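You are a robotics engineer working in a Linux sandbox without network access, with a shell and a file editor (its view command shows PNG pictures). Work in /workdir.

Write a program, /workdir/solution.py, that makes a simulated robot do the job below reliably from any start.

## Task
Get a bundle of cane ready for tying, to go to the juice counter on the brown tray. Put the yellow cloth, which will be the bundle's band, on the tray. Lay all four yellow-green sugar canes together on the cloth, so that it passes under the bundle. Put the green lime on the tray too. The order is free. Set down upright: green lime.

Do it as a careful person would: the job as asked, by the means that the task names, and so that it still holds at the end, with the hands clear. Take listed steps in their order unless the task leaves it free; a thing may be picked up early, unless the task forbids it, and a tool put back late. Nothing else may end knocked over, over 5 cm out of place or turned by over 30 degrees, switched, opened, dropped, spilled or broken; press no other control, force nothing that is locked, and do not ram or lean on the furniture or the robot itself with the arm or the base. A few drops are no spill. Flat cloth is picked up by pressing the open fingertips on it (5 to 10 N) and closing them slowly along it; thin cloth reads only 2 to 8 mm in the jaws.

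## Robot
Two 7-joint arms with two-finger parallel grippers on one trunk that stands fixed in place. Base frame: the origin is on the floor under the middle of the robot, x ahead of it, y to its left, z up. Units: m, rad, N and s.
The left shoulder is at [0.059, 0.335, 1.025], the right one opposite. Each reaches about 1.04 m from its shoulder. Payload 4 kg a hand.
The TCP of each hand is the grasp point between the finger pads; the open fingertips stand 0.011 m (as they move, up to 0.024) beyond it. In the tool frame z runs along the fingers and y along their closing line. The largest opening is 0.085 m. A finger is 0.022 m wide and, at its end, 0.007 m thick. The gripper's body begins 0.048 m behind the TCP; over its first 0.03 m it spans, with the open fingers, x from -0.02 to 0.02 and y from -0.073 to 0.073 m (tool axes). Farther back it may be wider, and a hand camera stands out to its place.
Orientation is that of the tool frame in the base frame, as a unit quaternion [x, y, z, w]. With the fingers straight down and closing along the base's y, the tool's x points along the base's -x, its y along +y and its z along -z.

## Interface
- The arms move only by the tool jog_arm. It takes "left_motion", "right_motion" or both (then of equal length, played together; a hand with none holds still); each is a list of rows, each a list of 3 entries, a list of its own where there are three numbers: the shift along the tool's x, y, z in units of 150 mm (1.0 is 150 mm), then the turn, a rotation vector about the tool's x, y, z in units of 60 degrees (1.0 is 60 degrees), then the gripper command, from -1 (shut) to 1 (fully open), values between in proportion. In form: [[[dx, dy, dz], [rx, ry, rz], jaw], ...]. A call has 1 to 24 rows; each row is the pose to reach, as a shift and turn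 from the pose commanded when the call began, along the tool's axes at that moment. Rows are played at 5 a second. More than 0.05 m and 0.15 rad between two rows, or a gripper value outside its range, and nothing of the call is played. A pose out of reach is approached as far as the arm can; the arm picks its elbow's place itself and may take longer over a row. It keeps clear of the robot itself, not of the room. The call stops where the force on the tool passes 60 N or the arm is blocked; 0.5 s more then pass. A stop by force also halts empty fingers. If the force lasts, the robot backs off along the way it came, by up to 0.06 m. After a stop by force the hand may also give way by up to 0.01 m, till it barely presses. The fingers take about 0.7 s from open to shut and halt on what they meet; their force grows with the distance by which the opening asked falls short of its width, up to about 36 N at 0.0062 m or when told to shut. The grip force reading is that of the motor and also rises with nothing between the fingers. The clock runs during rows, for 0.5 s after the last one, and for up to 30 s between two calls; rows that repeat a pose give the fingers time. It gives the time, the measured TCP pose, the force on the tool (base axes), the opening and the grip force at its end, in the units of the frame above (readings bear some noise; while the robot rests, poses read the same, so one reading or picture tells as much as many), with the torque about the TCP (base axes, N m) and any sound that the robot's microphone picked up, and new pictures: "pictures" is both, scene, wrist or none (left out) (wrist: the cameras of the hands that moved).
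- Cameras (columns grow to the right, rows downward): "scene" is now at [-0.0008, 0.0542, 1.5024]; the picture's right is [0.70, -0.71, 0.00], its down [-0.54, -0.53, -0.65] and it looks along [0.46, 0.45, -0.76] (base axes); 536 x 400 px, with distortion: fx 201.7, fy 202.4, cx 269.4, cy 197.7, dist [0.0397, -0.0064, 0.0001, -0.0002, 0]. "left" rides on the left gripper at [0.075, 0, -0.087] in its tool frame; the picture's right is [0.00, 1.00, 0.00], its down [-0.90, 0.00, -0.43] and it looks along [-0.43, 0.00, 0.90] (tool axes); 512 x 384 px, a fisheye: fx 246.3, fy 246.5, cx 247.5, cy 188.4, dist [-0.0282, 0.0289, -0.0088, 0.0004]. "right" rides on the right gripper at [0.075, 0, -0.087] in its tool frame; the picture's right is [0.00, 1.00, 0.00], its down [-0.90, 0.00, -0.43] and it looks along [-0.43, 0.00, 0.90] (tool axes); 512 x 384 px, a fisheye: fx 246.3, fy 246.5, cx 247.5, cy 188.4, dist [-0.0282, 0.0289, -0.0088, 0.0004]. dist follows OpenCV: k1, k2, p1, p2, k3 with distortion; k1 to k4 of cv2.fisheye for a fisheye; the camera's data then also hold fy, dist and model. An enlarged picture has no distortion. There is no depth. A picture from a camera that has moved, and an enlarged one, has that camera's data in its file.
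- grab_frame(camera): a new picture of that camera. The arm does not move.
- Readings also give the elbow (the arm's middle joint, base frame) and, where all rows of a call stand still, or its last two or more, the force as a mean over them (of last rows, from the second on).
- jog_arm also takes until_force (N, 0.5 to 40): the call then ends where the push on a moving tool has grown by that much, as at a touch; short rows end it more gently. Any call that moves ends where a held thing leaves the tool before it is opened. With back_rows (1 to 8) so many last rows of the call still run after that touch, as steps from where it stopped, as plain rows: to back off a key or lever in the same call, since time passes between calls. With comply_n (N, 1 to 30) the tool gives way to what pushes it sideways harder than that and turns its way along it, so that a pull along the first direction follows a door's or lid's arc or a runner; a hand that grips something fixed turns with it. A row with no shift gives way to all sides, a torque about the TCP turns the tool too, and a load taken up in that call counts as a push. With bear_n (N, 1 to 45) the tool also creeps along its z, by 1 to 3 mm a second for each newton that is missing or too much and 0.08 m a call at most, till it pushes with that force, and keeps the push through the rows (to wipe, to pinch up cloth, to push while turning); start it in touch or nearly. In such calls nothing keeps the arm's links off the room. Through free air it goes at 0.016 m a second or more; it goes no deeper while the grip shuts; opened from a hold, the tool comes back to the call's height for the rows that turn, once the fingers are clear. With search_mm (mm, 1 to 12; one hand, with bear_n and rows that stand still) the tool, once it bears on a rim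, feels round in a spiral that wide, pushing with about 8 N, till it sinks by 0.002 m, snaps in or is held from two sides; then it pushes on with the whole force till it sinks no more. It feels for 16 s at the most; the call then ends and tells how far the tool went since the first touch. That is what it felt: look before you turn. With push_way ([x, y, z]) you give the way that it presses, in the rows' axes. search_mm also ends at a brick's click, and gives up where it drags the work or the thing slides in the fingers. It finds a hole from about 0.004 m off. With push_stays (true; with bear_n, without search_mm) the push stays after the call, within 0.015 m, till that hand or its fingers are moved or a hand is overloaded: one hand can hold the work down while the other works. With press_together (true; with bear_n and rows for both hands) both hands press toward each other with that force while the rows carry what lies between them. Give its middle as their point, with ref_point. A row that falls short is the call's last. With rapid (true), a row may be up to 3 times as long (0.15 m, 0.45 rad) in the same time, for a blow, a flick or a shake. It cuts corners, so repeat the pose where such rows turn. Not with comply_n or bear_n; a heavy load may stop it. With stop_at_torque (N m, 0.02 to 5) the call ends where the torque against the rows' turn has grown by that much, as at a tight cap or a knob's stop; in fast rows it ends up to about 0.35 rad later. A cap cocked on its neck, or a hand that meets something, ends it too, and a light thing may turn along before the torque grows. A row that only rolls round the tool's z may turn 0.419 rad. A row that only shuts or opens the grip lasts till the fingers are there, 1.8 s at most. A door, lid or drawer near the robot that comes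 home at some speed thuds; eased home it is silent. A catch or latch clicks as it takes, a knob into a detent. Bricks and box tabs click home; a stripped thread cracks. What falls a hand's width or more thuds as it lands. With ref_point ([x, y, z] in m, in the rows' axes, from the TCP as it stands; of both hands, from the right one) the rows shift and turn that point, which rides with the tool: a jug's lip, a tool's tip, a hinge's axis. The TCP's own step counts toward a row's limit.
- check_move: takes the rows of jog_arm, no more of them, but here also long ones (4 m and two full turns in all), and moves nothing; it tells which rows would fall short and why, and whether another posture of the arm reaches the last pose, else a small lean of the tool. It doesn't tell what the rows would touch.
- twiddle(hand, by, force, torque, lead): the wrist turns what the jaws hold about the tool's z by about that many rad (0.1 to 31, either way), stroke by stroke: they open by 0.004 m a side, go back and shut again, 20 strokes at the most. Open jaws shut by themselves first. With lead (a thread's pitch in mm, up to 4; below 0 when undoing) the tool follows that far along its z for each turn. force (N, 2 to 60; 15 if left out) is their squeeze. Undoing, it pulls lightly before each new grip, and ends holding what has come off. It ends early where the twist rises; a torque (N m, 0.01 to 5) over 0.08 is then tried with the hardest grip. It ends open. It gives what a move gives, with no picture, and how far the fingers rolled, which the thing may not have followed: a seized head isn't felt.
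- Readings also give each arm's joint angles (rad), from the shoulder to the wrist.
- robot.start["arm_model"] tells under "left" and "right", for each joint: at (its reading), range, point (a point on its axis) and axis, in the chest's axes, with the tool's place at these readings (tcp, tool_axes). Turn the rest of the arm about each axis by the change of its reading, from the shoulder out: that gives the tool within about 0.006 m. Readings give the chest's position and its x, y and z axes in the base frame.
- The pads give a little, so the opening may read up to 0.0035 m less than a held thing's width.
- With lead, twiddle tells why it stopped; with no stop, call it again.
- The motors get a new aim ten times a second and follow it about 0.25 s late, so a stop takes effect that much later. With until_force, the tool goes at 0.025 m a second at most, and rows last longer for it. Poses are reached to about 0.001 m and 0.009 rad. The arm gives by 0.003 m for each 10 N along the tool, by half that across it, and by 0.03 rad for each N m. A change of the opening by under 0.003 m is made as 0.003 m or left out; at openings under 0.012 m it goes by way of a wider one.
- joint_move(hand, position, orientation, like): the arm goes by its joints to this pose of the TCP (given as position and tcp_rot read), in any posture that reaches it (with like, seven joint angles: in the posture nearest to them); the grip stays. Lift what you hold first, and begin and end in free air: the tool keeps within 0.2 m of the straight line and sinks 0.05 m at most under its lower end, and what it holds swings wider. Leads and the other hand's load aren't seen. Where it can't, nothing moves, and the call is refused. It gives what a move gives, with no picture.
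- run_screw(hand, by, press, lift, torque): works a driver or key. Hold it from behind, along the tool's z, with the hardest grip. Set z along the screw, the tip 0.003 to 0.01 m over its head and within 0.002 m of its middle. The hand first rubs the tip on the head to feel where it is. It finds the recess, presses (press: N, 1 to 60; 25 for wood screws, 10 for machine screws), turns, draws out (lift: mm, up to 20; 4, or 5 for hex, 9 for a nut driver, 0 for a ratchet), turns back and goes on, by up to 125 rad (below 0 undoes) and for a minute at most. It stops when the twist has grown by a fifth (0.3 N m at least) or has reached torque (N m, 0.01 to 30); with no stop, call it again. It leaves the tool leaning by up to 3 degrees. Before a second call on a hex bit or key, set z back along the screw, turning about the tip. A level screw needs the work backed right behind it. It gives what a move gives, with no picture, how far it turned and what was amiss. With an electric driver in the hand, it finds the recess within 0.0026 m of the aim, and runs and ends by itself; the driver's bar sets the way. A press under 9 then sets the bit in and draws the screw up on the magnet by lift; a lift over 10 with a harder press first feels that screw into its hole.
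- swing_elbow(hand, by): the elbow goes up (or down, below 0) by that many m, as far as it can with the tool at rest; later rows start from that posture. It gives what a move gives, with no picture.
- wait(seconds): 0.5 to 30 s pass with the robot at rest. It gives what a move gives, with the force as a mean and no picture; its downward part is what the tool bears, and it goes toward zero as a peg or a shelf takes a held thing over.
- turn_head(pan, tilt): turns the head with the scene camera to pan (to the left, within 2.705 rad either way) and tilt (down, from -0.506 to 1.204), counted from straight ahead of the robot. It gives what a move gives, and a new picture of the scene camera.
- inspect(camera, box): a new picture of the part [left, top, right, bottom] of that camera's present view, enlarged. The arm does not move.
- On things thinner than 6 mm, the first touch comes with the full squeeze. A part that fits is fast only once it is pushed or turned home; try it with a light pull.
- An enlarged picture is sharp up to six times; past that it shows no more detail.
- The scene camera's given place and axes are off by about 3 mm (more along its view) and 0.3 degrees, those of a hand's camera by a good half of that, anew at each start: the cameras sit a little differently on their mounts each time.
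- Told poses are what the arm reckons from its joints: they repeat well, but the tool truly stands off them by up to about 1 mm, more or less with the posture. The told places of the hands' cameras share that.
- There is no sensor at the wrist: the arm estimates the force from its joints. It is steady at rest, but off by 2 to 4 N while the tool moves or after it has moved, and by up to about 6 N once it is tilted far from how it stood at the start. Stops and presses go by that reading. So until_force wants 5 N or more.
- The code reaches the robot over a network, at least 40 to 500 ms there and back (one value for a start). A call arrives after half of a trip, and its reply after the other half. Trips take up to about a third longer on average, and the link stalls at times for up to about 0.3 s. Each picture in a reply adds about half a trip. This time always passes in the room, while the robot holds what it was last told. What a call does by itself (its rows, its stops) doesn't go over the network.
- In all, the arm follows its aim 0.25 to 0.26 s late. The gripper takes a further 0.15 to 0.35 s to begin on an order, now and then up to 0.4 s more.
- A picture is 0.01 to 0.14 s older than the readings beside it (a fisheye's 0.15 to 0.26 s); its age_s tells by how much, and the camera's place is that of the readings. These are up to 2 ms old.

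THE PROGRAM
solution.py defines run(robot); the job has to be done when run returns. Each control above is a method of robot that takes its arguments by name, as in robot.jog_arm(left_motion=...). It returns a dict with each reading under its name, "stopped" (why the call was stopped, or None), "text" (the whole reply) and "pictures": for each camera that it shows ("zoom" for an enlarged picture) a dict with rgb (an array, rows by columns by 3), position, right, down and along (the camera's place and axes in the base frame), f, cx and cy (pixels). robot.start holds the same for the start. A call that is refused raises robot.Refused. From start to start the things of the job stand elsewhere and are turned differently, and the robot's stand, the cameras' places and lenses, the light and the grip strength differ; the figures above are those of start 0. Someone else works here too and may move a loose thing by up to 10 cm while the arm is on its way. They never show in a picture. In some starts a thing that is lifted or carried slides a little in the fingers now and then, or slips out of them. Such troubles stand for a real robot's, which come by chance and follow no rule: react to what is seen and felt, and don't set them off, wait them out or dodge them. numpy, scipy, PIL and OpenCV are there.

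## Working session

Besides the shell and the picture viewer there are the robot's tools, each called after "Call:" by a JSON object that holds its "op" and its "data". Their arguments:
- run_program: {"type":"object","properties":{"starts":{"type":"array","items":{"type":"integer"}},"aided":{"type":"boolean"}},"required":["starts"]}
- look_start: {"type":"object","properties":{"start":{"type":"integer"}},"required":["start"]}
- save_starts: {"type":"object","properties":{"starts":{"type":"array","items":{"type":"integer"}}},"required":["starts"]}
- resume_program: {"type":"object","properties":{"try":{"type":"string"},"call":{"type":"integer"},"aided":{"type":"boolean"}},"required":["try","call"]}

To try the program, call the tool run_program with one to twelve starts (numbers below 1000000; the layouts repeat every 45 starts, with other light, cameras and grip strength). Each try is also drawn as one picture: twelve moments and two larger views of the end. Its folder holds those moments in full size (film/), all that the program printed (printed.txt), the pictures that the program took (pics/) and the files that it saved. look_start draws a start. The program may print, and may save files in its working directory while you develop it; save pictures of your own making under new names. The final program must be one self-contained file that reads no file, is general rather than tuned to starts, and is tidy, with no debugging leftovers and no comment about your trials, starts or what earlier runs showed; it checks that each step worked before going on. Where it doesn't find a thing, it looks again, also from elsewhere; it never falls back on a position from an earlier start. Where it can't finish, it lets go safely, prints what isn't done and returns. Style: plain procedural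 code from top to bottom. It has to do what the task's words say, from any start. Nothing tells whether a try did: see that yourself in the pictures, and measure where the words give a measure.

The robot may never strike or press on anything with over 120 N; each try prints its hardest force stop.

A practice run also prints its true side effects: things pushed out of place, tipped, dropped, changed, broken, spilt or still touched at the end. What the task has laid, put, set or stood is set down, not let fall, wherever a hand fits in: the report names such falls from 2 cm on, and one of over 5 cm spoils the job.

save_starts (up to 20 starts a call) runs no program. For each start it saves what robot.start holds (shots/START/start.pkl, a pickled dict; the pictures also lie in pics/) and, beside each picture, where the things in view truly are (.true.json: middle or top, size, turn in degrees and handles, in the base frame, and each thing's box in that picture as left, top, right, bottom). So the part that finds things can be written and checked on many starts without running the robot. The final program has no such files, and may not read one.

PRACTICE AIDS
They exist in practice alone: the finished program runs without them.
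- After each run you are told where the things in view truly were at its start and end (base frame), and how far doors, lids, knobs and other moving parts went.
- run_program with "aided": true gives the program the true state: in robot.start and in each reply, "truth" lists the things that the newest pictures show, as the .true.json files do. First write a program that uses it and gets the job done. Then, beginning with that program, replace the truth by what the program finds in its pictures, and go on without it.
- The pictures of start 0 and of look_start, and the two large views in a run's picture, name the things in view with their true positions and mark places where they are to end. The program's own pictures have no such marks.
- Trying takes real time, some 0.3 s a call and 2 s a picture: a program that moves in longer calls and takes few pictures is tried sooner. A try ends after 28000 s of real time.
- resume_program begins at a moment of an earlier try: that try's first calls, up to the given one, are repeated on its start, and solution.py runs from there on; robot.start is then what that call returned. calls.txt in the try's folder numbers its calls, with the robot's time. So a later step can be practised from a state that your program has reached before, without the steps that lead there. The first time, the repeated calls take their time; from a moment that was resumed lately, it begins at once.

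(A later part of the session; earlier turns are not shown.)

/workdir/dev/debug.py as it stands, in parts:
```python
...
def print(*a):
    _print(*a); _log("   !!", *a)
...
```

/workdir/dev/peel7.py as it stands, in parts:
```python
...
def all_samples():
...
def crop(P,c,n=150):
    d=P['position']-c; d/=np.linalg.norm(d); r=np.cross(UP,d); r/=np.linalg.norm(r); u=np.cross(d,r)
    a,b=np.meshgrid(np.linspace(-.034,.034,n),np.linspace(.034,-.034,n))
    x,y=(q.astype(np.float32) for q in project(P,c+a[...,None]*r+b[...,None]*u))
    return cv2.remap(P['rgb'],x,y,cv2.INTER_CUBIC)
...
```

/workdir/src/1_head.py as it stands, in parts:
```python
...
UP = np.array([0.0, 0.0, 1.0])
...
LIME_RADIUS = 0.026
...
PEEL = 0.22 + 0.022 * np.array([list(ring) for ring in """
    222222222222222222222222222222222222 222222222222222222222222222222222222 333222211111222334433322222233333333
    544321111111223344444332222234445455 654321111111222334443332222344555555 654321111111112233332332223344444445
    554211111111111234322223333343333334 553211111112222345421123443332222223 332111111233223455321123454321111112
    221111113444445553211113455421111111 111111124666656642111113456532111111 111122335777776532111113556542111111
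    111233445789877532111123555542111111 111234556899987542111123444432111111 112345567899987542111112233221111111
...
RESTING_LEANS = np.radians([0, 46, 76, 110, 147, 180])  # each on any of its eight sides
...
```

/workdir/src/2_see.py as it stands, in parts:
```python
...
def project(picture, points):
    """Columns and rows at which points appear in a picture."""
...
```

```bash
cd /workdir; sed -n 1,420p src/3_job.py
```

```text
# ---------------------------------------------------------------- keeping track of the things

def look(robot, hand, waypoint):
    move(robot, {hand: way_to(hand, waypoint)}, pictures="wrist")
    return latest_picture(hand)


def note_tray(tray):
    """Keep the tray, the hand that works at it, and the axis of it along which the canes are to lie."""
    if state["placer"] is None:
        state["placer"] = min(SIDE, key=lambda hand: apart(tray["at"], state["shoulder"][hand]))
        state["axis"] = radial(state["placer"], tray["at"])
        state["lime_end"] = 1 if apart(tray["at"], state["shoulder"][state["placer"]]) < 0.7 else -1
    state["tray"] = tray
    state["axis"] += wrap(tray["yaw"] - state["axis"], np.pi / 2)


def note_canes(found, looked_at):
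    """Put the canes found in place of the remembered ones, at the places where looked_at is true."""
    def among(cane, canes):
        return any(apart(cane["at"], other["at"]) < 0.025 for other in canes)

    expected = [cane for cane in state["canes"] if looked_at(cane["at"])]
    found = [cane for cane in found if looked_at(cane["at"]) or among(cane, expected)]
    state["canes"] = found + [cane for cane in state["canes"] if not looked_at(cane["at"]) and not among(cane, found)]
    return found


def note_unknown(picture):
    """Take from a wide view the things whose places are not known."""
    near, reach = 0.72 * unit(state["ahead"]), 0.55
    tray = None if state["tray"] else find_tray(picture, near, reach)
    if tray and tray["shown"] > 0.4:
        note_tray(tray)
    cloth = None if state["cloth"] else find_cloth(picture, near, reach)
    if cloth and cloth["area"] > 0.25:
        state["cloth"] = cloth
    state["lime"] = state["lime"] or find_lime(picture, near, reach)
    state["bottle"] = state["bottle"] or find_bottle(picture, near, reach)
    for cane in find_canes(picture, near, reach):
        if not on_tray(cane["at"]) and all(apart(cane["at"], known["at"]) > 0.03 for known in state["canes"]):
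            state["canes"].append(cane)


def search(robot, kind):
    """Look over the counter from one place after another until a thing of that kind is found."""
    canes_known = len(state["canes"])
    for camera, turn in (("scene", 0), ("left", 0.4), ("right", -0.4), ("scene", 0.5), ("scene", -0.5),
                         ("left", 0), ("right", 0)):
        move(robot, {hand: way_to(hand, standby(hand)) for hand in SIDE})
        if camera == "scene":
            state["reading"] = robot.turn_head(pan=state["ahead"] + turn, tilt=0.6)
            picture = latest_picture(camera)
            state["fixtures"] = state["fixtures"] or find_fixtures(picture)
        else:
            target = at_height(0.72 * unit(state["ahead"] + turn), COUNTER)
            picture = look(robot, camera, looking_at(camera, target, radial(camera, target), 0.6, 0.42))
        note_unknown(picture)
        if len(state["canes"]) > canes_known if kind == "cane" else state[kind]:
            return
    raise Trouble(f"the search for the {kind} found nothing")


def look_at_tray(robot):
    """Clear the hands, with one of them over the tray, and note what lies on it."""
    for _ in range(4):
        if state["tray"] is None:
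            search(robot, "tray")
        hand, expected = state["placer"], state["tray"]["at"]
        target = tray_point(-0.04, -0.035 * tray_is_crosswise() + (0, 0.03, -0.03)[state["troubles"] % 3], COUNTER)
        paths = {hand: way_to(hand, looking_at(hand, target, state["axis"], 0.44, 0.34))}
        if np.linalg.norm(pose(OTHER[hand])[0] - standby(OTHER[hand])[0]) > 0.02:
            paths[OTHER[hand]] = way_to(OTHER[hand], standby(OTHER[hand]))
        move(robot, paths, pictures="wrist")
        picture = latest_picture(hand)
        tray = state["tray"] = find_tray(picture, expected, 0.15)
        if tray:
            note_tray(tray)
            if apart(tray["at"], expected) < 0.04:
                break
    else:
        raise Trouble("the tray is not where it seemed to be")
    cloth, lime = find_cloth(picture, tray["at"], 0.2), find_lime(picture, tray["at"], 0.22)
    for kind, found in (("cloth", cloth), ("lime", lime)):
        if found and on_tray(found["at"], -0.04 if kind == "lime" else -0.2):
            state[kind] = found
        elif state[kind] and on_tray(state[kind]["at"]):
            state[kind] = None
    note_canes(find_canes(picture, tray["at"], 0.2), lambda point: on_tray(point, -0.03))


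def forget(thing):
    state["canes"] = [cane for cane in state["canes"] if cane is not thing]
    if state["lime"] is thing:
        state["lime"] = None


def found_again(picture, thing):
    """The thing as a close picture shows it. Someone may have moved it, or it may have rolled."""
    near = thing["at"]
    if thing["kind"] == "cane":
        canes = note_canes(find_canes(picture, near, 0.13), lambda point: apart(point, near) < 0.13)
        canes = [cane for cane in canes if apart(cane["at"], near) < 0.02 or not is_laid(cane)]
        found = min(canes, key=lambda cane: apart(cane["at"], near), default=None)
    elif thing["kind"] == "lime":
        found = state["lime"] = find_lime(picture, near, 0.15)
    else:
        found = state["cloth"] = find_cloth(picture, near, 0.15)
    if found is None:
        raise Trouble(f"the {thing['kind']} is not where it was")
    return found


# ---------------------------------------------------------------- the places on the tray

def tray_axes():
    """Unit vectors along the laid canes, and across them away from the side that they come from."""
    return unit(state["axis"]), SIDE[state["placer"]] * unit(state["axis"] + np.pi / 2)


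def tray_point(along, across, z):
    ahead, aside = tray_axes()
    return at_height(state["tray"]["at"] + along * ahead + across * aside, z)


def tray_offsets(point):
    return tuple((point - state["tray"]["at"]) @ axis for axis in tray_axes())


def tray_is_crosswise():
    """Whether the canes lie along the tray's short side, which they only just fit."""
    return abs(wrap(state["tray"]["yaw"] - state["axis"], np.pi)) > np.pi / 4


def cloth_goal():
    along, across = (0, -0.06) if tray_is_crosswise() else (-0.04, 0)
    return tray_point(along * state["lime_end"], across, TRAY_FLOOR + CLOTH_THICKNESS)


def lime_goal():
    along, across = (0.04, 0.125) if tray_is_crosswise() else (0.143, 0.075)
    return {"kind": "lime", "at": tray_point(along * state["lime_end"], across, TRAY_FLOOR + LIME_RADIUS), "yaw": 0.0}


def band():
    """Middle and half width of the cloth where the canes' middles are to lie; None if it is not there."""
    cloth = state["cloth"]
    if cloth is None or not on_tray(cloth["middle"], 0.06):
        return None
    line = cloth_goal() + np.arange(-0.2, 0.25, 0.002)[:, None] * tray_axes()[1]
    outline = cloth["outline"].astype(np.float32)
    chord = [point for point in line if cv2.pointPolygonTest(outline, (point[0], point[1]), False) > 0]
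    return ((chord[0] + chord[-1]) / 2, apart(chord[0], chord[-1]) / 2) if len(chord) > 70 else None


def band_offsets(thing):
    """How far a thing lies from the band's middle, along and across the canes."""
    offset = thing["at"] - band()[0]
    return tuple(offset @ axis for axis in tray_axes())


def is_laid(cane):
    """Whether a cane lies straight across the cloth, inside the rim. A few corrections have to do."""
    if band() is None:
        return False
    along, across = band_offsets(cane)
    skew = abs(wrap(cane["yaw"] - state["axis"], np.pi))
    play = (0.009 if tray_is_crosswise() else 0.015) if state["corrections"] < 4 else 0.04
    return abs(across) < band()[1] - 0.012 and abs(along) < play and skew < 0.15


def free_slot(cane):
    """The farthest place on the band with room for this cane and the fingers; None if there is none."""
    middle, half_width = band()
    others = [other for other in state["canes"] if other is not cane]
    for across in np.arange(min(1.5 * SLOT_PITCH, half_width - 0.016), 0.016 - min(half_width, 0.1), -0.002):
        slot = {"kind": "cane", "at": middle + across * tray_axes()[1] + CANE_RADIUS * UP, "yaw": state["axis"]}
        if all(box_distance(slot["at"], other) > SLOT_PITCH - CANE_RADIUS - 0.002 and gap(slot, other) > 0.004
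               for other in others):
            return slot
    return None


def cloth_is_done():
    """Whether the cloth lies square in its place, or as near to that as sliding it gets, or under a cane."""
    cloth = state["cloth"]
    if band() is None:
        return False
    inside = all(on_tray(point) for point in cloth["outline"])
    square = abs(wrap(cloth["yaw"] - state["axis"], np.pi / 2)) < 0.2 and apart(cloth["at"], cloth_goal()) < 0.025
    return (inside and (square or state["slides"] >= 3)) or any(is_laid(cane) for cane in state["canes"])


def lime_is_done():
    """Whether the lime rests on the tray's floor, leaves room for the bundle and was not seen tipped."""
    lime = state["lime"]
    if lime is None or state["tipped"] or not on_tray(lime["at"], RIM_WIDTH + 0.008):
        return False
    along, across = band_offsets(lime) if band() else (1, 1)
    return abs(across) > 0.13 or abs(along) > 0.168


def canes_are_done():
    across = [band_offsets(cane)[1] for cane in state["canes"] if is_laid(cane)]
    return len(across) >= CANES and np.ptp(across) < (CANES - 1) * 2 * CANE_RADIUS + 0.01


# ---------------------------------------------------------------- the cloth

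def press_on(robot, hand, point, rotation, opening, leeway=0.023):
    """Set the fingertips lightly on the surface at the point, or on what lies up to leeway above it."""
    waypoint = tips_at(point, rotation, opening)
    move(robot, {hand: way_to(hand, raised(waypoint, 0.045)) + [raised(waypoint, 0.035)]})
    if feel_to(robot, hand, raised(waypoint, -0.012), 0.017) > 0.012 + leeway:
        raise Trouble("something is under the fingertips")


def slide(robot, hand, start, end, heading, turn, opening):
    """Press the fingertips on what lies at start and take it along to end, turning it on the way."""
    tilt = max(least_tilt(hand, start, heading - turn / 2), least_tilt(hand, end, heading + turn / 2))
    if tilt > MOST_TILT:
        raise Trouble("that is out of reach")
    opening = np.clip(2 * (obstacle_distance(start, state["tray"]) - FINGER_THICKNESS), 0, opening)  # off the rim
    press_on(robot, hand, start, tool_frame(heading - turn / 2, tilt), opening)
    path = [tips_at(start + share * (end - start), tool_frame(heading + (share - 0.5) * turn, tilt), opening)
            for share in np.linspace(0, 1, 13)]
    height = pose(hand)[0][2] - path[0][0][2]
    down = (-UP @ pose(hand)[1]).tolist()
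    move(robot, {hand: [raised(waypoint, height) for waypoint in path[1:]]}, bear_n=5, push_way=down)


def leading_corner(cloth, end):
    """The far (1) or near (-1) corner of the hem toward the tray, with the cloth square to it or aslant."""
    ahead, aside = tray_axes()
    bearing = end * np.pi / 4 - ENTRY_SKEW
    outward = np.cos(bearing) * aside + np.sin(bearing) * ahead
    return at_height(cloth["outline"][np.argmax(cloth["outline"] @ outward[:2])], cloth["at"][2])


def entry_offsets(cloth):
    """Where the cloth is to cross the tray's rim, as offsets from the tray's middle."""
    along, across = HALF_SIZE["tray"][::-1] if tray_is_crosswise() else HALF_SIZE["tray"]
    play = max(0, along - RIM_WIDTH - HALF_SIZE["cloth"][0] - 0.025)
    return np.clip(tray_offsets(cloth["at"])[0], -play, play), -across


def lift_corner(robot, cloth, end):
    """Pinch a leading corner of the cloth and draw it over the tray's rim."""
    hand, heading = state["placer"], state["axis"]
    along, rim = entry_offsets(cloth)
    goal = tray_point(along + end * 0.07, rim + RIM_WIDTH + ENTRY_DEPTH[end], TRAY_RIM)
    corner = leading_corner(cloth, end)
    inward = PINCH_INSET * unit(heading_of(cloth["middle"] - corner))
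    tilt = max(least_tilt(hand, point + 0.02 * UP, heading) for point in (corner + inward, goal))
    if tilt > MOST_TILT:
        raise Trouble("the cloth is out of reach")
    rotation = tool_frame(heading, tilt)
    picture = look(robot, hand, tips_at(corner + inward - 0.09 * rotation[:, 2], rotation, FULL_OPENING))
    before, corner = corner, leading_corner(found_again(picture, cloth), end)
    if apart(corner, before) > 0.02:
        raise Trouble("the cloth has been moved")
    start = at_height(corner + inward, COUNTER + CLOTH_THICKNESS)
    start -= max(0, tray_offsets(start)[1] - rim + 0.027) * tray_axes()[1]
    press_on(robot, hand, start, rotation, 0.02)
    state["taken"] = hand, pose(hand)
    move(robot, {hand: [(*pose(hand), opening) for opening in (0.012, 0.006, 0.0)]}, bear_n=7)
    if not holds(hand):
        raise Trouble("the pinch caught no cloth")
    state["line_ups"] = 0
    path = [at_height(point, COUNTER + PINCH_LIFT) for point in (start, start + 0.75 * (goal - start))] + [goal]
    move(robot, {hand: [tips_at(point, rotation, 0) for point in path]}, step=0.015)
    set_jaws(robot, hand, 0.035)
    state["taken"] = None


def place_cloth(robot):
    """One step toward the cloth lying flat and square on the tray.

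    A hem dragged squarely against the rim folds under, so the cloth goes in aslant, far corner first.
    """
    if state["cloth"] is None:
        search(robot, "cloth")
        return
    hand, cloth = state["placer"], state["cloth"]
    if not on_tray(cloth["middle"], RIM_WIDTH):
        target = cloth["middle"] - 0.03 * unit(state["axis"])
        cloth = found_again(look(robot, hand, looking_at(hand, target, state["axis"], 0.44, 0.3)), cloth)
    turn = wrap(state["axis"] - cloth["yaw"], np.pi / 2)
    slant = wrap(turn + SIDE[hand] * ENTRY_SKEW, np.pi / 2)
    along, rim = entry_offsets(cloth)
    ready = tray_point(along, rim - 0.015 - HALF_SIZE["cloth"][0] * (np.cos(ENTRY_SKEW) + np.sin(ENTRY_SKEW)),
                       COUNTER + CLOTH_THICKNESS)
    corners = {end: leading_corner(cloth, end) for end in (1, -1)}
    depths = {end: tray_offsets(corners[end])[1] - rim for end in corners}
    if on_tray(cloth["middle"], RIM_WIDTH + 0.06):
        state["slides"] += 1
        slide(robot, hand, cloth["at"], cloth_goal(), radial(hand, cloth["at"]), turn, FULL_OPENING)
    elif depths[1] < RIM_WIDTH + 0.025:
        lined_up = apart(cloth["at"], ready) < 0.025 and abs(slant) < 0.15
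        if not lined_up and state["line_ups"] < 2 and not on_tray(cloth["at"], -0.03):
            state["line_ups"] += 1
            slide(robot, hand, cloth["at"], ready, radial(hand, cloth["at"]), slant, FULL_OPENING)
        else:
            lift_corner(robot, cloth, 1)
    elif depths[-1] < 0.004:
        lift_corner(robot, cloth, -1)
    else:
        hem = tray_offsets(0.4 * corners[1] + 0.6 * corners[-1])
        start = tray_point(hem[0], max(hem[1] - 0.025, rim + RIM_WIDTH + 0.015), cloth_goal()[2])
        end = cloth_goal() + (HALF_SIZE["cloth"][0] - hem[1] + tray_offsets(start)[1]) * tray_axes()[1]
        slide(robot, hand, start, end, state["axis"], 0.0, 0.0)


# ---------------------------------------------------------------- carrying a cane or the lime

def heading_for(hand, thing):
    heading = radial(hand, thing["at"])
    return heading + wrap(thing["yaw"] - heading, np.pi) if thing["kind"] == "cane" else heading


def grip_point(thing, heading, tilt):
    """The thing's middle; but a hand that has to lie flat to reach holds a cane nearer its end."""
    return thing["at"] - (thing["kind"] == "cane") * 0.3 * max(0, tilt - 0.8) * unit(heading)


def tilt_for(hand, thing, turn=0.0):
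    """The least tilt at which the hand can grip the thing; inf if none will do."""
    heading, tilts = heading_for(hand, thing) + turn, np.arange(GRIP_TILT, MOST_GRIP_TILT[thing["kind"]], 0.02)
    return next((tilt for tilt in tilts if gets_to(hand, grip_point(thing, heading, tilt), heading, tilt)), np.inf)


def gripping(thing, heading, tilt, opening):
    """Waypoint with the pads at the grip point and the fingertips just clear of what it rests on."""
    radius, rotation = HALF_SIZE[thing["kind"]][1], tool_frame(heading, tilt)
    stretch = 0.07 * max(0, tilt - MOST_TILT)  # a flat hand holds higher up and nearer the tips
    depth = min(0.018 - stretch, (radius - 0.003 - HALF_FINGER * np.sin(tilt)) / np.cos(tilt))
    point = grip_point(thing, heading, tilt) + stretch * UP
    return point + (depth - fingertip_reach(2 * radius)) * rotation[:, 2], rotation, opening


def neighbours(thing):
    others = state["canes"] + [state["lime"], state["bottle"], state["tray"]]
    return [other for other in others if other and other is not thing]


def finger_room(cane, shift=0):
    """Free space beside a cane's middle, as it lies or after a shift."""
    return min(obstacle_distance(cane["at"] + shift, other) for other in neighbours(cane)) - CANE_RADIUS


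def open_width(thing):
    """Opening that goes round the thing and between its neighbours."""
    if thing["kind"] == "lime":
        return 2 * LIME_RADIUS + 0.016
    return 2 * CANE_RADIUS + np.clip(finger_room(thing) - FINGER_THICKNESS, 0.006, 0.023)


def approach(thing, heading, tilt, slope):
    """Waypoints for a first look at the thing, a close look and the grip, on a line of that slope."""
    position, rotation, opening = gripping(thing, heading, tilt, open_width(thing))
    back = np.sin(slope) * UP - np.cos(slope) * unit(heading)
    return [(position + 0.17 * back, rotation, FULL_OPENING), (position + 0.065 * back, rotation, opening),
            (position, rotation, opening)]


def room_for(hand, thing, path, landing):
    """Least free space round the hand on its way in to the thing, on its way out with it and at the landing."""
    def on_way_out(waypoint, height):
        ways = [way for way in ways_out(waypoint, height)[1:]
                if all(reaches(hand, *step[:2], STRETCHED_REACH) for step in way)]
        return max((clearances(way, things).min() for way in ways), default=-1)

    things = tall_things() + (neighbours(thing) if thing["kind"] == "lime" else [])
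    to_look = on_way_out(path[0], TRAVEL_HEIGHT)
    if to_look < 0:
        return -1
    to_land = 1 if on_tray(landing[0]) else clearances([landing, landing], things).min()
    return min(to_look, clearances(path, things).min(), on_way_out(path[-1], path[-1][0][2] + CARRY_LIFT), to_land)


def relay_place(thing, goal):
    """A free place at the counter's front, on the way to the tray, that suits both hands."""
    beside = on_tray(thing["at"], -0.1)
    start = tray_point(0, -0.6, COUNTER) if beside else thing["at"] + drawn_forward(thing["at"])
    places = []
    for share in np.arange(0.1, 0.9, 0.04):
        point = start + share * (cloth_goal() - start)
        place = dict(goal, at=at_height(point, COUNTER + HALF_SIZE[thing["kind"]][1]))
        room = 0.04 if thing["kind"] == "cane" else 0.06
        if all(gap(place, other) > room for other in neighbours(thing)):
            spread = max(apart(point, state["shoulder"][hand]) for hand in SIDE)
            places.append((sum(min(tilt_for(hand, place), 2) for hand in SIDE) + 0.3 * spread, place))
    return min(places, key=lambda option: option[0])[1] if places else None


def ways_to_take(thing, goal):
    """Each (cost, hand, heading, tilt, slope, end) that gets the thing to its goal or to a place on the way.

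    Where a thing has been missed, another heading is preferred.
    """
    placer, relay, is_lime = state["placer"], relay_place(thing, goal), thing["kind"] == "lime"
    options = [(placer, goal, 0.0)]
    if relay:
        options += [(hand, relay, max(tilt_for(placer, relay), tilt_for(placer, goal))) for hand in SIDE]
    liked, most = (0, 0.5, -0.5)[state["misses"] % 3] * is_lime, MOST_GRIP_TILT[thing["kind"]]
    for hand, end, second_leg in options:
        needed = tilt_for(hand, end)
        for turn in np.arange(-0.9, 0.91, 0.1) if is_lime else [0.0]:
            heading, least = heading_for(hand, thing) + turn, max(tilt_for(hand, thing, turn), needed)
            tilts = [*np.arange(least, most, 0.1), most] if least < most else []
            if is_lime and not tilts and needed < most:
                tilts = [STRETCHED_TILT]
            for tilt in tilts:
                cramped = max(0, tilt - max(0.9, needed)) if end is goal else 0
                cost = tilt + second_leg + 8 * cramped + 0.3 * abs(turn - liked) + 0.5 * (tilt > MOST_TILT)
                yield cost, hand, heading, tilt, min(np.pi / 2, np.pi / 2 + 0.26 - tilt), end
                if is_lime and tilt > 0.9:  # level, under the spout
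                    yield cost + 0.1, hand, heading, tilt, 0.1, end
```

```bash
cd /workdir; sed -n 421,900p src/3_job.py
```

```text
def plan_carry(thing, goal, ready_hand=None):
    """The best way to take a thing: its "hand", "heading", "tilt", "slope", "end" and the "room" it has."""
    best = {"cost": np.inf, "room": -1}
    for cost, hand, heading, tilt, slope, end in sorted(ways_to_take(thing, goal), key=lambda way: way[0]):
        cost += 0.15 * (hand != ready_hand)
        path = approach(thing, heading, tilt, slope)
        if cost < best["cost"] and reaches(hand, *path[-1][:2], STRETCHED_REACH):
            room = room_for(hand, thing, path, gripping(end, heading_for(hand, end), tilt, 0))
            way = dict(cost=cost + 40 * max(0, SAFE_GAP - room), room=room, hand=hand, heading=heading, tilt=tilt,
                       slope=slope, end=end)
            best = min(best, way, key=lambda option: option["cost"])
    return best


def grasp(robot, hand, thing, waypoint):
    width = 2 * HALF_SIZE[thing["kind"]][1]
    state["misses"] += 1
    if feel_to(robot, hand, waypoint, 0.003) > 0.25 * width:
        raise Trouble(f"the fingers did not get round the {thing['kind']}")
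    state["taken"] = hand, pose(hand)
    set_jaws(robot, hand, width - 0.014)
    if not width - 0.009 < opening_of(hand) < width + 0.0003:  # any wider, and something else is in the jaws too
        raise Trouble(f"the {thing['kind']} is not rightly in the jaws")
    state["misses"] = 0


def carry(robot, hand, thing, end, heading, tilt):
    """Take the gripped thing low over the counter to its end, and set it down with that heading and tilt."""
    height = pose(hand)[0][2] + CARRY_LIFT
    landing = gripping(end, heading, tilt, state["jaw"][hand])
    move(robot, {hand: way_to(hand, raised(landing, height - landing[0][2]), height)}, step=0.03)
    if holds(hand) and feel_to(robot, hand, raised(landing, -0.004), 0.009) > 0.016:
        raise Trouble(f"something is under the {thing['kind']}")
    if not holds(hand):
        forget(thing)
        raise Trouble(f"the {thing['kind']} has slipped out")
    thing.update(end)
    set_jaws(robot, hand, open_width(thing))
    state["taken"] = None


def roll_apart(robot, hand, cane):
    """Roll a cane away from the neighbour or the rim that leaves no room for a finger."""
    aside = unit(cane["yaw"] + np.pi / 2)
    shift = max((0.015 * aside, -0.015 * aside), key=lambda shift: finger_room(cane, shift))
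    top = cane["at"] + CANE_RADIUS * UP
    slide(robot, hand, top, top + 2 * shift, heading_for(hand, cane), 0.0, 0.0)


def bring(robot, thing, goal):
    """Carry a thing to its goal on the tray, or else to where the hand at the tray takes it well."""
    hand, stage = None, 0
    for _ in range(5):
        plan = plan_carry(thing, goal, hand)
        if plan["room"] < (LEAST_ROOM if stage else LEAST_ROOM - 0.03):  # a first look may show more room
            forget(thing)
            raise Trouble(f"no hand gets at the {thing['kind']}")
        if hand not in (None, plan["hand"]):
            return
        hand, path = plan["hand"], approach(thing, plan["heading"], plan["tilt"], plan["slope"])
        room_needed = FINGER_THICKNESS + (0.008 if state["misses"] else 0.002)
        if stage == 1 and thing["kind"] == "cane" and finger_room(thing) < room_needed:
            roll_apart(robot, hand, thing)
            return
        move(robot, {hand: way_to(hand, path[stage], COUNTER if stage else TRAVEL_HEIGHT)}, pictures="wrist")
        if state["reading"][hand + "_joint angles"][1] < -0.25:
            raise Trouble(f"the {hand} arm has wound up")
        picture = latest_picture(hand)
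        if stage == 0 and thing["kind"] == "lime":
            state["bottle"] = find_bottle(picture, thing["at"], 0.22) or state["bottle"]
        before, thing = thing, found_again(picture, thing)
        moved = apart(thing["at"], before["at"])
        if stage == 1 and moved < 0.008:
            break
        stage = int(moved < 0.03)
    else:
        raise Trouble(f"the {thing['kind']} does not lie still")
    heading = heading_for(hand, thing) if thing["kind"] == "cane" else plan["heading"]
    path = approach(thing, heading, plan["tilt"], plan["slope"])
    move(robot, {hand: [path[1]]})
    grasp(robot, hand, thing, path[2])
    carry(robot, hand, thing, plan["end"], heading_for(hand, plan["end"]), plan["tilt"])


def lime_is_hemmed_in():
    return state["lime"] is not None and plan_carry(state["lime"], lime_goal())["room"] < SAFE_GAP - 0.005


def place_lime(robot):
    """One step toward the lime being on the tray."""
    if state["lime"] is None:
        search(robot, "lime")
    elif state["tipped"]:
        stand_lime(robot)
    else:
        state["checked"] = False
        bring(robot, state["lime"], lime_goal())


def look_at_peel(robot, hand):
    """The lime's lean and its heading, from close views that are taken from three sides."""
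    samples, places, heading = [], [], radial(hand, state["lime"]["at"])
    for side in (np.pi, np.pi / 2, -np.pi / 2):
        target = state["lime"]["at"] + 0.11 * unit(heading + side)
        picture = look(robot, hand, looking_at(hand, target, heading, GRIP_TILT, 0.19))
        lime = found_again(picture, state["lime"])
        samples.append(peel_samples(picture, lime))
        places.append(lime["at"])
    if np.ptp(places, axis=0).max() > 0.015:
        raise Trouble("the lime does not lie still")
    lime["at"] = np.mean(places, axis=0)
    return lime_lean(np.vstack(samples))


def check_lime(robot):
    """See whether the lime on the tray is upright."""
    state["tipped"] = look_at_peel(robot, state["placer"])[0] > 0
    state["checked"] = not state["tipped"]
    if state["tipped"]:
        print("the lime lies tipped; standing it up")


def turning_place(lime):
    """A hand, and a free place beside the tray where that hand can both point straight down and lie flat."""
    def cost(option):
        hand, place = option
        room = min(gap(place, other) for other in neighbours(lime))
        elsewhere = apart(place["at"], lime["at"]) > 0.05
        return abs(apart(place["at"], state["shoulder"][hand]) - 0.6) + 10 * max(0, 0.13 - room) + 0.04 * elsewhere

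    to_wall = state["fixtures"][0]["yaw"] if state["fixtures"] else state["axis"]
    aside = SIDE[state["placer"]] * unit(to_wall + np.pi / 2)
    points = tray_point(-0.025, 0, COUNTER + LIME_RADIUS) - np.arange(0.26, 0.61, 0.02)[:, None] * aside
    return min(((hand, dict(lime, at=point)) for hand in SIDE for point in points), key=cost)


def tilt_lime(robot, hand, place, heading, angle):
    """Grip the lime from straight above and set it down at the place, tilted back from the heading.

    The hand lands sideways to its arm, as in line with it the wrist would flip over.
    """
    def room(landing_heading):
        landing = gripping(place, landing_heading, angle, 0)
        return clearances([landing, raised(landing, 0.1)], state["fixtures"] + neighbours(lime)).min()

    lime = state["lime"]
    path = approach(lime, heading, 0.0, np.pi / 2)
    move(robot, {hand: way_to(hand, path[1])})
    grasp(robot, hand, lime, path[2])
    carry(robot, hand, lime, place, max(radial(hand, place["at"]) + np.array([1.0, -1.0]), key=room), angle)


def stand_lime(robot):
    """One step toward the tipped lime standing upright on the counter, where there is room to turn it.

    From a slight lean it would roll on, so it is first laid on its side and then righted in one move.
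    """
    hand, place = turning_place(state["lime"])
    if apart(state["lime"]["at"], place["at"]) > 0.05:
        bring(robot, state["lime"], place)
        return
    move(robot, {state["placer"]: way_to(state["placer"], standby(state["placer"]))})
    lean, heading = look_at_peel(robot, hand)
    state["tipped"] = lean > 0
    if state["tipped"]:
        tilt_lime(robot, hand, place, heading, min(lean if lean <= LYING_LEAN else lean - LYING_LEAN, MOST_TILT))


def push_together(robot, canes):
    """Close the gaps between the laid canes with the shut fingertips, from one side and then the other."""
    hand, aside = state["placer"], tray_axes()[1]
    middle = band()[0]
    across = np.array([band_offsets(cane)[1] for cane in canes])
    centre, pushes = np.clip(across.mean(), -0.008, 0.008), ((-1, 0.002), (1, -0.004))
    if least_tilt(hand, middle + (across.max() + 0.025) * aside, state["axis"]) > MOST_TILT:  # the far side is too far
        centre, pushes = across.max() - (len(canes) - 1) * CANE_RADIUS, ((-1, -0.004),)
    for side, slack in pushes:
        outer = max(side * across) + CANE_RADIUS + FINGER_THICKNESS
        inner = side * centre + len(canes) * CANE_RADIUS + FINGER_THICKNESS + slack
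        if inner > outer - 0.002:
            continue
        start = middle + side * (outer + 0.011) * aside
        rotation = tool_frame(state["axis"], min(least_tilt(hand, start, state["axis"]), MOST_TILT))
        press_on(robot, hand, start, rotation, 0, 0.011)
        clear = pose(hand)[0] + 0.006 * UP
        end = clear - side * (outer + 0.011 - inner) * aside
        move(robot, {hand: [(clear, rotation, 0), (end, rotation, 0)]}, step=0.005, until_force=15)
        move(robot, {hand: [(pose(hand)[0] + 0.01 * side * aside, rotation, 0)]})


def place_canes(robot):
    """One step toward the four canes lying together on the cloth."""
    laid = [cane for cane in state["canes"] if is_laid(cane)]
    loose = [cane for cane in state["canes"] if not is_laid(cane)]
    if len(laid) >= CANES:
        push_together(robot, laid)
        return
    if not loose:
        search(robot, "cane")
        return
    askew = [cane for cane in loose if gap(cane, state["tray"]) < 0]
    cane = min(askew or loose, key=lambda cane: apart(cane["at"], band()[0]) + (finger_room(cane) < FINGER_THICKNESS))
    goal = free_slot(cane)
    if askew:
        state["corrections"] += 1
        goal = goal or relay_place(cane, dict(cane, yaw=state["axis"]))
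    if goal:
        bring(robot, cane, goal)
    elif laid and not askew:
        push_together(robot, laid)
    else:
        raise Trouble("there is no room for the cane")


# ---------------------------------------------------------------- the job

def let_go(robot):
    """Set down what a hand still holds, where it was taken or else on the spot, and open the hand."""
    taken, state["taken"] = state["taken"], None
    if taken is None or not holds(taken[0]):
        return
    hand, origin = taken[0], (*taken[1], state["jaw"][taken[0]])
    try:
        move(robot, {hand: way_to(hand, raised(origin, 0.02), origin[0][2] + CARRY_LIFT)}, step=0.03)
    except Trouble as trouble:
        print(f"{trouble}; setting it down here")
    position, rotation, opening = here(hand)
    tips = position + fingertip_reach(opening) * rotation[:, 2]
    feel_to(robot, hand, tips_at(at_height(tips, COUNTER), rotation, opening), 0.03)
    set_jaws(robot, hand, min(opening_of(hand) + 0.02, FULL_OPENING))


def run(robot):
    start = robot.start
    shoulders = {hand: np.add(start["chest position"], start["arm_model"][hand]["point"][1]) for hand in SIDE}
    state.update(reading=start, shoulder=shoulders, ahead=start["head pan, tilt"][0], cast={},
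                 jaw=dict.fromkeys(SIDE, FULL_OPENING), taken=None, placer=None, axis=None, lime_end=None,
                 tray=None, cloth=None, lime=None, bottle=None, canes=[], fixtures=[], tipped=False, checked=False,
                 line_ups=0, slides=0, corrections=0, misses=0, troubles=0)
    try:
        search(robot, "fixtures")
    except (Trouble, robot.Refused) as trouble:
        print(f"{trouble}; going on")
    parts = [("the cloth on the tray", cloth_is_done, place_cloth),
             ("the lime on the tray", lime_is_done, place_lime),
             ("the canes together on the cloth", canes_are_done, place_canes),
             ("the lime upright", lambda: state["checked"], check_lime)]
    tries_left = {place_cloth: 16, place_lime: 36, place_canes: 26, check_lime: 8}
    undone = parts
    while state["troubles"] < 16:
        try:
            let_go(robot)
            for hand in SIDE:
                untwist(robot, hand)
            look_at_tray(robot)
            undone = [part for part in parts if not part[1]()]
            possible = {place_canes: band(), check_lime: lime_is_done()}
            steps = [step for _, _, step in undone if tries_left[step] and possible.get(step, True)]
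            if not steps:
                break
            if steps == [place_lime, place_canes] and lime_is_hemmed_in():
                steps.reverse()
            tries_left[steps[0]] -= 1
            steps[0](robot)
        except (Trouble, robot.Refused) as trouble:
            print(f"{trouble}; looking again")
            state["troubles"] += 1
    try:
        let_go(robot)
        move(robot, {hand: way_to(hand, standby(hand)) for hand in SIDE})
    except (Trouble, robot.Refused) as trouble:
        print(f"the hands could not be drawn back: {trouble}")
    print("not done: " + ", ".join(name for name, _, _ in undone) if undone else "done")
```

```bash
cd /workdir; cat dev/debug.py; echo ------; cat dev/faults.py; echo -----; cat dev/peel12.py; echo ----; cat dev/peel7.py; awk 'length>120' src/*.py
```

```text
# ---- development logger
import os as _os, re as _re
_run = run; _seen = []
def _f(t):
    return None if t is None else "(%.3f %.3f %.0f|%.2f %.2f)" % (t["at"][0], t["at"][1], np.degrees(wrap(t["yaw"], np.pi)), t.get("shown", 0), t.get("missing", 0))
def _log(*a):
    with open("log.txt", "a") as f: f.write(" ".join(map(str, a)) + "\n")
class _Spy:
    def __init__(s, robot): s.r = robot; s.start = robot.start; s.Refused = robot.Refused; s.n = 0
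    def __getattr__(s, name):
        def call(**kw):
            import inspect
            r = getattr(s.r, name)(**kw); s.n += 1
            who = "<".join(f.function for f in inspect.stack(0)[1:4] if f.function != "move")
            hs = [h for h in SIDE if h + "_motion" in kw or kw.get("hand") == h]
            _log(s.n, r.get("t"), who, *["%s p=%s w=%.4f F=%s q=%s" % (h[0], np.round(r[h + "_position"], 3).tolist(), r[h + "_opening"], r[h + "_ft_force"], np.round(r[h + "_joint angles"], 1).tolist()) for h in hs], (r.get("stopped") or "")[11:100].replace("the force on the tool changed by as much as was asked; the commanded", "TOUCH"), *[l for l in r.get("text", "").splitlines() if "sound" in l.lower() or "thud" in l.lower()])
            if r.get("pictures") and r.get("truth"):
                new = []
                for t in r["truth"]:
                    k = {"yellow wiping cloth": "C", "sugar cane": "K", "green lime": "L", "tray1": "T", "spray bottle": "B"}.get(t["name"])
                    if k:
                        c = t.get("centre", t.get("top"))
                        v = np.array([*c, t.get("yaw", 0) / 1000, t.get("tilt", 0) / 1000, t.get("lies_open", 0) / 10])
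                        if not any(kk == k and np.abs(v - vv).max() < 0.003 for kk, vv in _seen):
                            _seen.append((k, v)); new.append("%s%s y%s t%s %s" % (k, c, t.get("yaw"), t.get("tilt"), t.get("lies_open", "")))
                if new: _log("   @", *new)
            return r
        return call
def _wrap(name, after):
    f = globals()[name]
    def g(*a, **k):
        r = f(*a, **k); _log("   #", name, after(a, r)); return r
    globals()[name] = g
def _all(a, r):
    c = state["cloth"]
    return "T %s C %s area %s L %s K %s band %s B %s" % (_f(state["tray"]), _f(c), c and round(c["area"], 2), _f(state["lime"]), " ".join(_f(k) for k in state["canes"]), state["tray"] and band() and np.round([*band()[0][:2], band()[1]], 3), _f(state["bottle"]))
_wrap("look_at_tray", _all); _wrap("note_unknown", _all)
_wrap("leading_corner", lambda a, r: "%d depth %.3f" % (a[1], tray_offsets(r)[1] - entry_offsets(a[0])[1]))
_wrap("found_again", lambda a, r: _f(r))
_wrap("find_fixtures", lambda a, r: r and _f(r[0]))
_wrap("plan_carry", lambda a, r: "hand" in r and "%s h=%.2f t=%.2f s=%.1f room=%.3f %s" % (r["hand"], r["heading"], r["tilt"], r["slope"], r["room"], _f(r["end"])))
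_print = print
def print(*a):
    _print(*a); _log("   !!", *a)
def _before():
    pass
def run(robot):
    _log(_os.getcwd())
    _before()
    _run(_Spy(robot))
------

# ---- development: injected drops
_FAULTS = {
 99: {("cane", True, 1): 0.5, ("cane", True, 4): 0.72},
 102: {("lime", True, 1): 0.3, ("cane", False, 1): 0.5, ("cane", True, 3): 0.6},
 108: {("cane", True, 2): 0.4, ("cane", True, 5): 0.62, ("lime", True, 1): 0.55},
 113: {("cloth", True, 1): 0.45, ("lime", True, 1): 0.8, ("cane", True, 3): 0.85},
 114: {("cloth", True, 1): 0.2, ("cane", True, 4): 0.55, ("cane", True, 1): 0.65},
 94: {("cloth", True, 1): 0.65, ("cane", True, 2): 0.5, ("cane", True, 5): 0.7},
}
_count, _armed = {}, [None]
def _arm(kind, to_tray):
    key = (kind, bool(to_tray)); _count[key] = _count.get(key, 0) + 1
    start = int(_re.search(r"start(\d+)", _os.getcwd()).group(1))
    _armed[0] = _FAULTS.get(start, {}).get((*key, _count[key]))
_carry0, _rows0, _lift0 = carry, rows_along, lift_corner
def carry(robot, hand, thing, end, heading, tilt):
    _arm(thing["kind"], on_tray(end["at"])); return _carry0(robot, hand, thing, end, heading, tilt)
def lift_corner(robot, cloth, end):
    _arm("cloth", True); return _lift0(robot, cloth, end)
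def rows_along(hand, path, step):
    rows = _rows0(hand, path, step)
    if _armed[0] is not None and step in (0.03, 0.015):
        k = max(1, int(_armed[0] * len(rows)) - 1); _armed[0] = None
        _log("   !! INJECTED DROP at", np.round(rows[min(k + 2, len(rows) - 1)][0], 3))
        wide = opening_of(hand) + 0.016
        rows = [(p, r, wide if k <= i < k + 4 else o) for i, (p, r, o) in enumerate(rows + rows[-1:] * 8)]
    return rows
-----
import sys,time; sys.path.insert(0,'dev')
from peel7 import *
src=open('src/2_see.py').read(); a=src.index('def lime_lean'); b=src.index('def find_bottle')
exec(src[a:b].replace('return lean, heading','return lean, heading, poses, misfit'))
def run_one(views):
    t=time.time(); r=lime_lean(np.vstack([peel_samples(dict(P,smooth=cv2.GaussianBlur(P['rgb'].astype(np.float32),(0,0),0.6)),{'at':c}) for P,c in views])); return r,time.time()-t
S=all_samples(); RS=pickle.load(open('/tmp/map2.pkl','rb'))[3]; old=pickle.load(open('/tmp/obs.pkl','rb')); RS={o['name']:R for o,R in zip(old,RS)}
for sel in ((0,1,2),(0,2),(1,2)):
    out=[]
    for s in S:
        (lean,head,poses,mis),dt=run_one([s['views'][i] for i in sel if i<len(s['views'])])
        R=RS.get(s['name']); top=np.cos(lean)*UP+np.sin(lean)*unit(head)
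        err=np.degrees(np.arccos(np.clip(top@R[:,2],-1,1))) if R is not None else abs(np.degrees(lean)-s['truth']['tilt'])
        out.append((s['truth']['tilt'],err,np.sqrt(mis[poses[:,1]==0].min()/mis[poses[:,1]>0].min()),np.sqrt(mis.min())))
        if err>20: print('  wrong',s['name'],s['tray'],s['truth']['tilt'],np.degrees(lean),err)
    o=np.array(out); print(sel,len(o),'err med %.0f max %.0f; up ratio max %.2f tipped min %.2f; misfit max %.4f; %.2fs'%(np.median(o[:,1]),o[:,1].max(),o[o[:,0]<3,2].max(),o[o[:,0]>3,2].min(),o[:,3].max(),dt))
if len(sys.argv)>1:
  V=pickle.load(open('/tmp/single.pkl','rb')); out=[]
  for v in V:
    (lean,head,poses,mis),dt=run_one([(v['P'],v['c'])]); out.append((v['t'],np.degrees(lean),v['D'],v['tray'],np.sqrt(mis[poses[:,1]==0].min()/mis[poses[:,1]>0].min())))
  o=np.array(out)
  for tray in (0,1):
    for lo,hi in ((0,.2),(.2,.3),(.3,.45)):
        q=o[(o[:,3]==tray)&(o[:,2]>lo)&(o[:,2]<hi)]; print(tray,lo,hi,len(q),'wrong',(abs(q[:,0]-q[:,1])>20).sum(),'tipped',(q[:,0]>20).sum(), np.sort(q[q[:,0]<20,4])[-3:].round(2))
----
import sys,glob; sys.path.insert(0,'dev')
from peel2 import *
def all_samples():
    S=[]
    for f in sorted(glob.glob('/workdir/runs/03[5-9]_*/peel.pkl')+glob.glob('/workdir/runs/04*/peel.pkl')):
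        for i,d in enumerate(pickle.load(open(f,'rb'))):
            if d['truth']: S.append(dict(name=f.split('/')[-2]+'.%d'%i,views=d['views'],truth=d['truth'],tray=d['tray']))
    for f in ('/workdir/runs/034_start184/data.pkl','/workdir/runs/033_start184/data.pkl'):
        for i,s in enumerate(load(f)):
            S.append(dict(name=f.split('/')[-2]+'.%d'%i,views=[({k:v for k,v in x['pic'].items() if k not in('smooth','hidden')},x['lime']['at']) for x in s['views']],truth=s['truth'],tray=s['tag']=='tray'))
    return S
def crop(P,c,n=150):
    d=P['position']-c; d/=np.linalg.norm(d); r=np.cross(UP,d); r/=np.linalg.norm(r); u=np.cross(d,r)
    a,b=np.meshgrid(np.linspace(-.034,.034,n),np.linspace(.034,-.034,n))
    x,y=(q.astype(np.float32) for q in project(P,c+a[...,None]*r+b[...,None]*u))
    return cv2.remap(P['rgb'],x,y,cv2.INTER_CUBIC)
if __name__=='__main__':
    S=all_samples(); print(len(S))
    seen=set(); rows=[]
    for s in S:
        k=s['name'].split('.')[0]
        if s['truth']['tilt']==0 and s['tray'] and k not in seen:
            seen.add(k); t=np.hstack([crop(*v,n=200) for v in s['views']]); t=np.ascontiguousarray(t); cv2.putText(t,s['name']+' y%d'%s['truth']['yaw'],(0,14),0,0.5,(255,255,255)); rows.append(t)
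    rows=rows[:10]; 
    while len(rows)%2: rows.append(0*rows[0])
    cv2.imwrite('/tmp/m.png',np.hstack([np.vstack(rows[i::2]) for i in range(2)])[...,::-1])
```

```bash
cd /workdir; cat > /tmp/v.py <<'E'
import sys; sys.path.insert(0,'dev')
from peel7 import *
S={s['name']:s for s in all_samples()}
rows=[]
for n in ('037_start228.6','037_start228.8','037_start227.3','037_start228.0'):
    s=S[n]; print(n,s['truth'],[np.round(v[1],4) for v in s['views']])
    t=np.ascontiguousarray(np.hstack([crop(*v,n=260) for v in s['views']])); cv2.putText(t,n+' t%d'%s['truth']['tilt'],(0,14),0,0.5,(255,255,255)); rows.append(t)
cv2.imwrite('/tmp/m.png',np.vstack(rows)[...,::-1])
E
python3 /tmp/v.py
```

```text
037_start228.6 {'name': 'green lime', 'centre': [0.752, 0.467, 0.93], 'size': [0.052, 0.052, 0.052], 'yaw': 56.0, 'tilt': 0, 'foot_top_z': [0.904, 0.956]} [array([0.7518, 0.4664, 0.93  ]), array([0.7524, 0.4677, 0.93  ]), array([0.7524, 0.4665, 0.93  ])]
037_start228.8 {'name': 'green lime', 'centre': [0.753, 0.467, 0.93], 'size': [0.052, 0.052, 0.052], 'yaw': 15.0, 'tilt': 0, 'foot_top_z': [0.904, 0.956]} [array([0.7535, 0.4661, 0.93  ]), array([0.7541, 0.4679, 0.93  ]), array([0.754 , 0.4658, 0.93  ])]
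037_start227.3 {'name': 'green lime', 'centre': [0.852, 0.301, 0.927], 'size': [0.052, 0.052, 0.052], 'yaw': 116.0, 'tilt': 76, 'foot_top_z': [0.888, 0.966]} [array([0.8488, 0.301 , 0.93  ]), array([0.8494, 0.3024, 0.93  ]), array([0.8493, 0.3004, 0.93  ])]
037_start228.0 {'name': 'green lime', 'centre': [0.75, 0.467, 0.93], 'size': [0.052, 0.052, 0.052], 'yaw': 131.0, 'tilt': 0, 'foot_top_z': [0.904, 0.956]} [array([0.7498, 0.4668, 0.93  ]), array([0.7505, 0.4675, 0.93  ]), array([0.7506, 0.4667, 0.93  ])]
```

View /tmp/m.png

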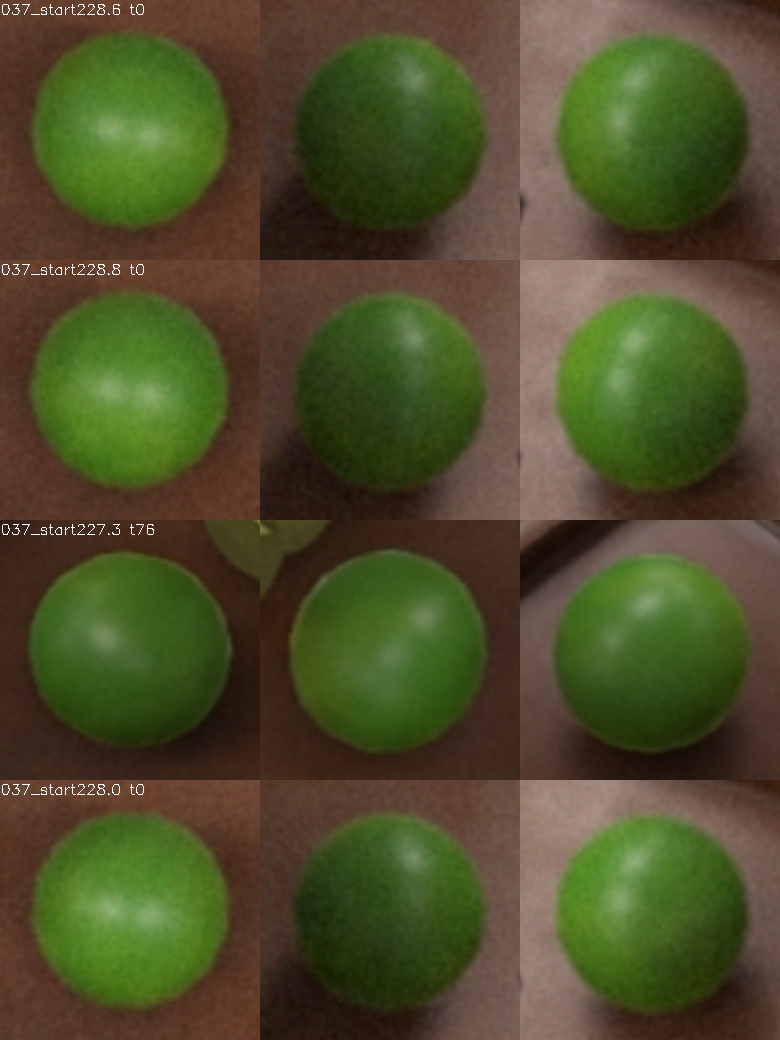

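```bash
cd /workdir; cat > dev/peel13.py <<'E'
import sys,time; sys.path.insert(0,'dev')
from peel7 import *
from scipy.linalg import block_diag
from multiprocessing import Pool
S=all_samples()
DIRS=Rotation.random(600,0).apply(UP)
poses=np.array(list(product(np.radians(np.arange(0,360,5)),RESTING_LEANS,np.pi/8*np.arange(1,16,2))))
RM=Rotation.from_euler("ZYZ",poses).as_matrix()
def raw(P,c):
    sight=(P['position']-c)/np.linalg.norm(P['position']-c)
    d=DIRS[DIRS@sight>0.6]; facing=d@sight-0.05
    pts=c+(LIME_RADIUS-0.0015)*d
    cols,rows=(p[None].astype(np.float32) for p in project(P,pts))
    sm=cv2.GaussianBlur(P['rgb'].astype(np.float32),(0,0),0.6)
    rgb=cv2.remap(cv2.GaussianBlur(sm,(0,0),3),cols,rows,cv2.INTER_LINEAR)[0]
    r,g,b=(rgb*np.exp([-P['cast'][0],0,-P['cast'][1]])).T**2.2
    r,g=r-b,np.maximum(g-b,1)
    return dict(d=d,f=facing,r=r,g=g,b=b,sz=sight[2])
D=[]
for s in S:
    V=[raw(*v) for v in s['views']]
    d=np.vstack([v['d'] for v in V]); x,y,z=(d@RM).astype(np.float32).T; cell=np.pi/len(PEEL)
    M=cv2.remap(np.hstack([PEEL,PEEL]),(np.arctan2(-y,-x)/cell-0.5)%PEEL.shape[1],np.arctan2(np.hypot(x,y),z)/cell-0.5,cv2.INTER_LINEAR,borderMode=cv2.BORDER_REPLICATE)
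    D.append((s['name'],s['truth']['tilt'],s['tray'],V,M))
def ev(par):
    out=[]
    for name,t,tray,V,M in D:
        tones=np.concatenate([v['r']/v['g'] for v in V]); g=np.concatenate([v['g'] for v in V]); f=np.concatenate([v['f'] for v in V])
        w=np.minimum(f-0.5,0.3)*(g/np.median(g))**par.get('gw',0)
        T=[]
        for v in V:
            mir=np.median(v['g'])/v['g']/(1+np.exp((2*v['f']*v['d'][:,2]-v['sz'])/0.15))
            cols=[np.full_like(v['r'],7),7*v['b']/v['g'],22*mir,22*(1-v['f'])]
            if par.get('dark'): cols.append(par['dark']*np.log(v['g']/np.median(g)))
            T.append(np.column_stack(cols))
        tints=np.vstack(T)
        noise=np.diag(w.sum()/w)+tints@tints.T
        if par.get('own'): B=block_diag(*T)*par['own']; noise=noise+B@B.T
        if par.get('off'): B=block_diag(*[t_[:,:1] for t_ in T])*par['off']; noise=noise+B@B.T
        if par.get('lin'): d=np.vstack([v['d'] for v in V])*par['lin']; noise=noise+d@d.T
        E=tones[:,None]-M; mis=np.sum(E*np.linalg.solve(noise,E),axis=0)
        k=np.argmin(mis*np.where(poses[:,1]>0,1.2,1))
        out.append((t,abs(np.degrees(poses[k,1])-t),np.sqrt(mis[poses[:,1]==0].min()/mis[poses[:,1]>0].min()),np.sqrt(mis.min()),tray))
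    o=np.array(out); up=o[:,0]<3
    return '%s wrong %d up %s tipped %s misfit %.3f %.3f'%(par,(o[:,1]>20).sum(),np.sort(o[up,2])[-4:].round(2),np.sort(o[~up,2])[:4].round(2),np.median(o[:,3]),o[:,3].max())
if __name__=='__main__':
    for r in Pool(4).imap(ev,eval(sys.argv[1])): print(r,flush=True)
E
nproc; OMP_NUM_THREADS=1 timeout 550 python3 dev/peel13.py "[{},{'gw':0.5},{'gw':1},{'own':0.3},{'own':1},{'off':1},{'dark':7},{'dark':20},{'lin':2},{'own':1,'gw':1},{'dark':7,'gw':1},{'own':1,'dark':7}]"
```

```text
2
{} wrong 1 up [0.89 0.89 1.08 1.21] tipped [1.12 1.37 1.51 1.56] misfit 0.012 0.028
{'gw': 0.5} wrong 0 up [0.87 0.92 0.93 1.03] tipped [1.17 1.38 1.48 1.5 ] misfit 0.012 0.024
{'gw': 1} wrong 0 up [0.86 0.87 0.92 0.97] tipped [1.22 1.4  1.46 1.5 ] misfit 0.011 0.021
{'own': 0.3} wrong 0 up [0.85 0.88 0.95 0.99] tipped [1.31 1.47 1.54 1.56] misfit 0.011 0.024
{'own': 1} wrong 0 up [0.85 0.86 0.91 0.96] tipped [1.45 1.5  1.5  1.55] misfit 0.010 0.022
{'off': 1} wrong 0 up [0.85 0.86 0.97 1.06] tipped [1.43 1.43 1.58 1.63] misfit 0.011 0.026
{'dark': 7} wrong 0 up [0.84 0.86 0.89 0.95] tipped [1.1  1.51 1.52 1.59] misfit 0.011 0.023
{'dark': 20} wrong 1 up [0.86 0.87 0.9  0.93] tipped [1.09 1.49 1.54 1.6 ] misfit 0.011 0.022
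{'lin': 2} wrong 1 up [0.87 0.87 1.04 1.15] tipped [1.26 1.41 1.51 1.58] misfit 0.011 0.027
{'own': 1, 'gw': 1} wrong 0 up [0.81 0.82 0.82 0.86] tipped [1.42 1.55 1.56 1.57] misfit 0.010 0.017
{'dark': 7, 'gw': 1} wrong 0 up [0.82 0.82 0.84 0.85] tipped [1.17 1.36 1.59 1.65] misfit 0.011 0.020
{'own': 1, 'dark': 7} wrong 0 up [0.77 0.78 0.83 0.84] tipped [1.52 1.53 1.54 1.57] misfit 0.010 0.019
```

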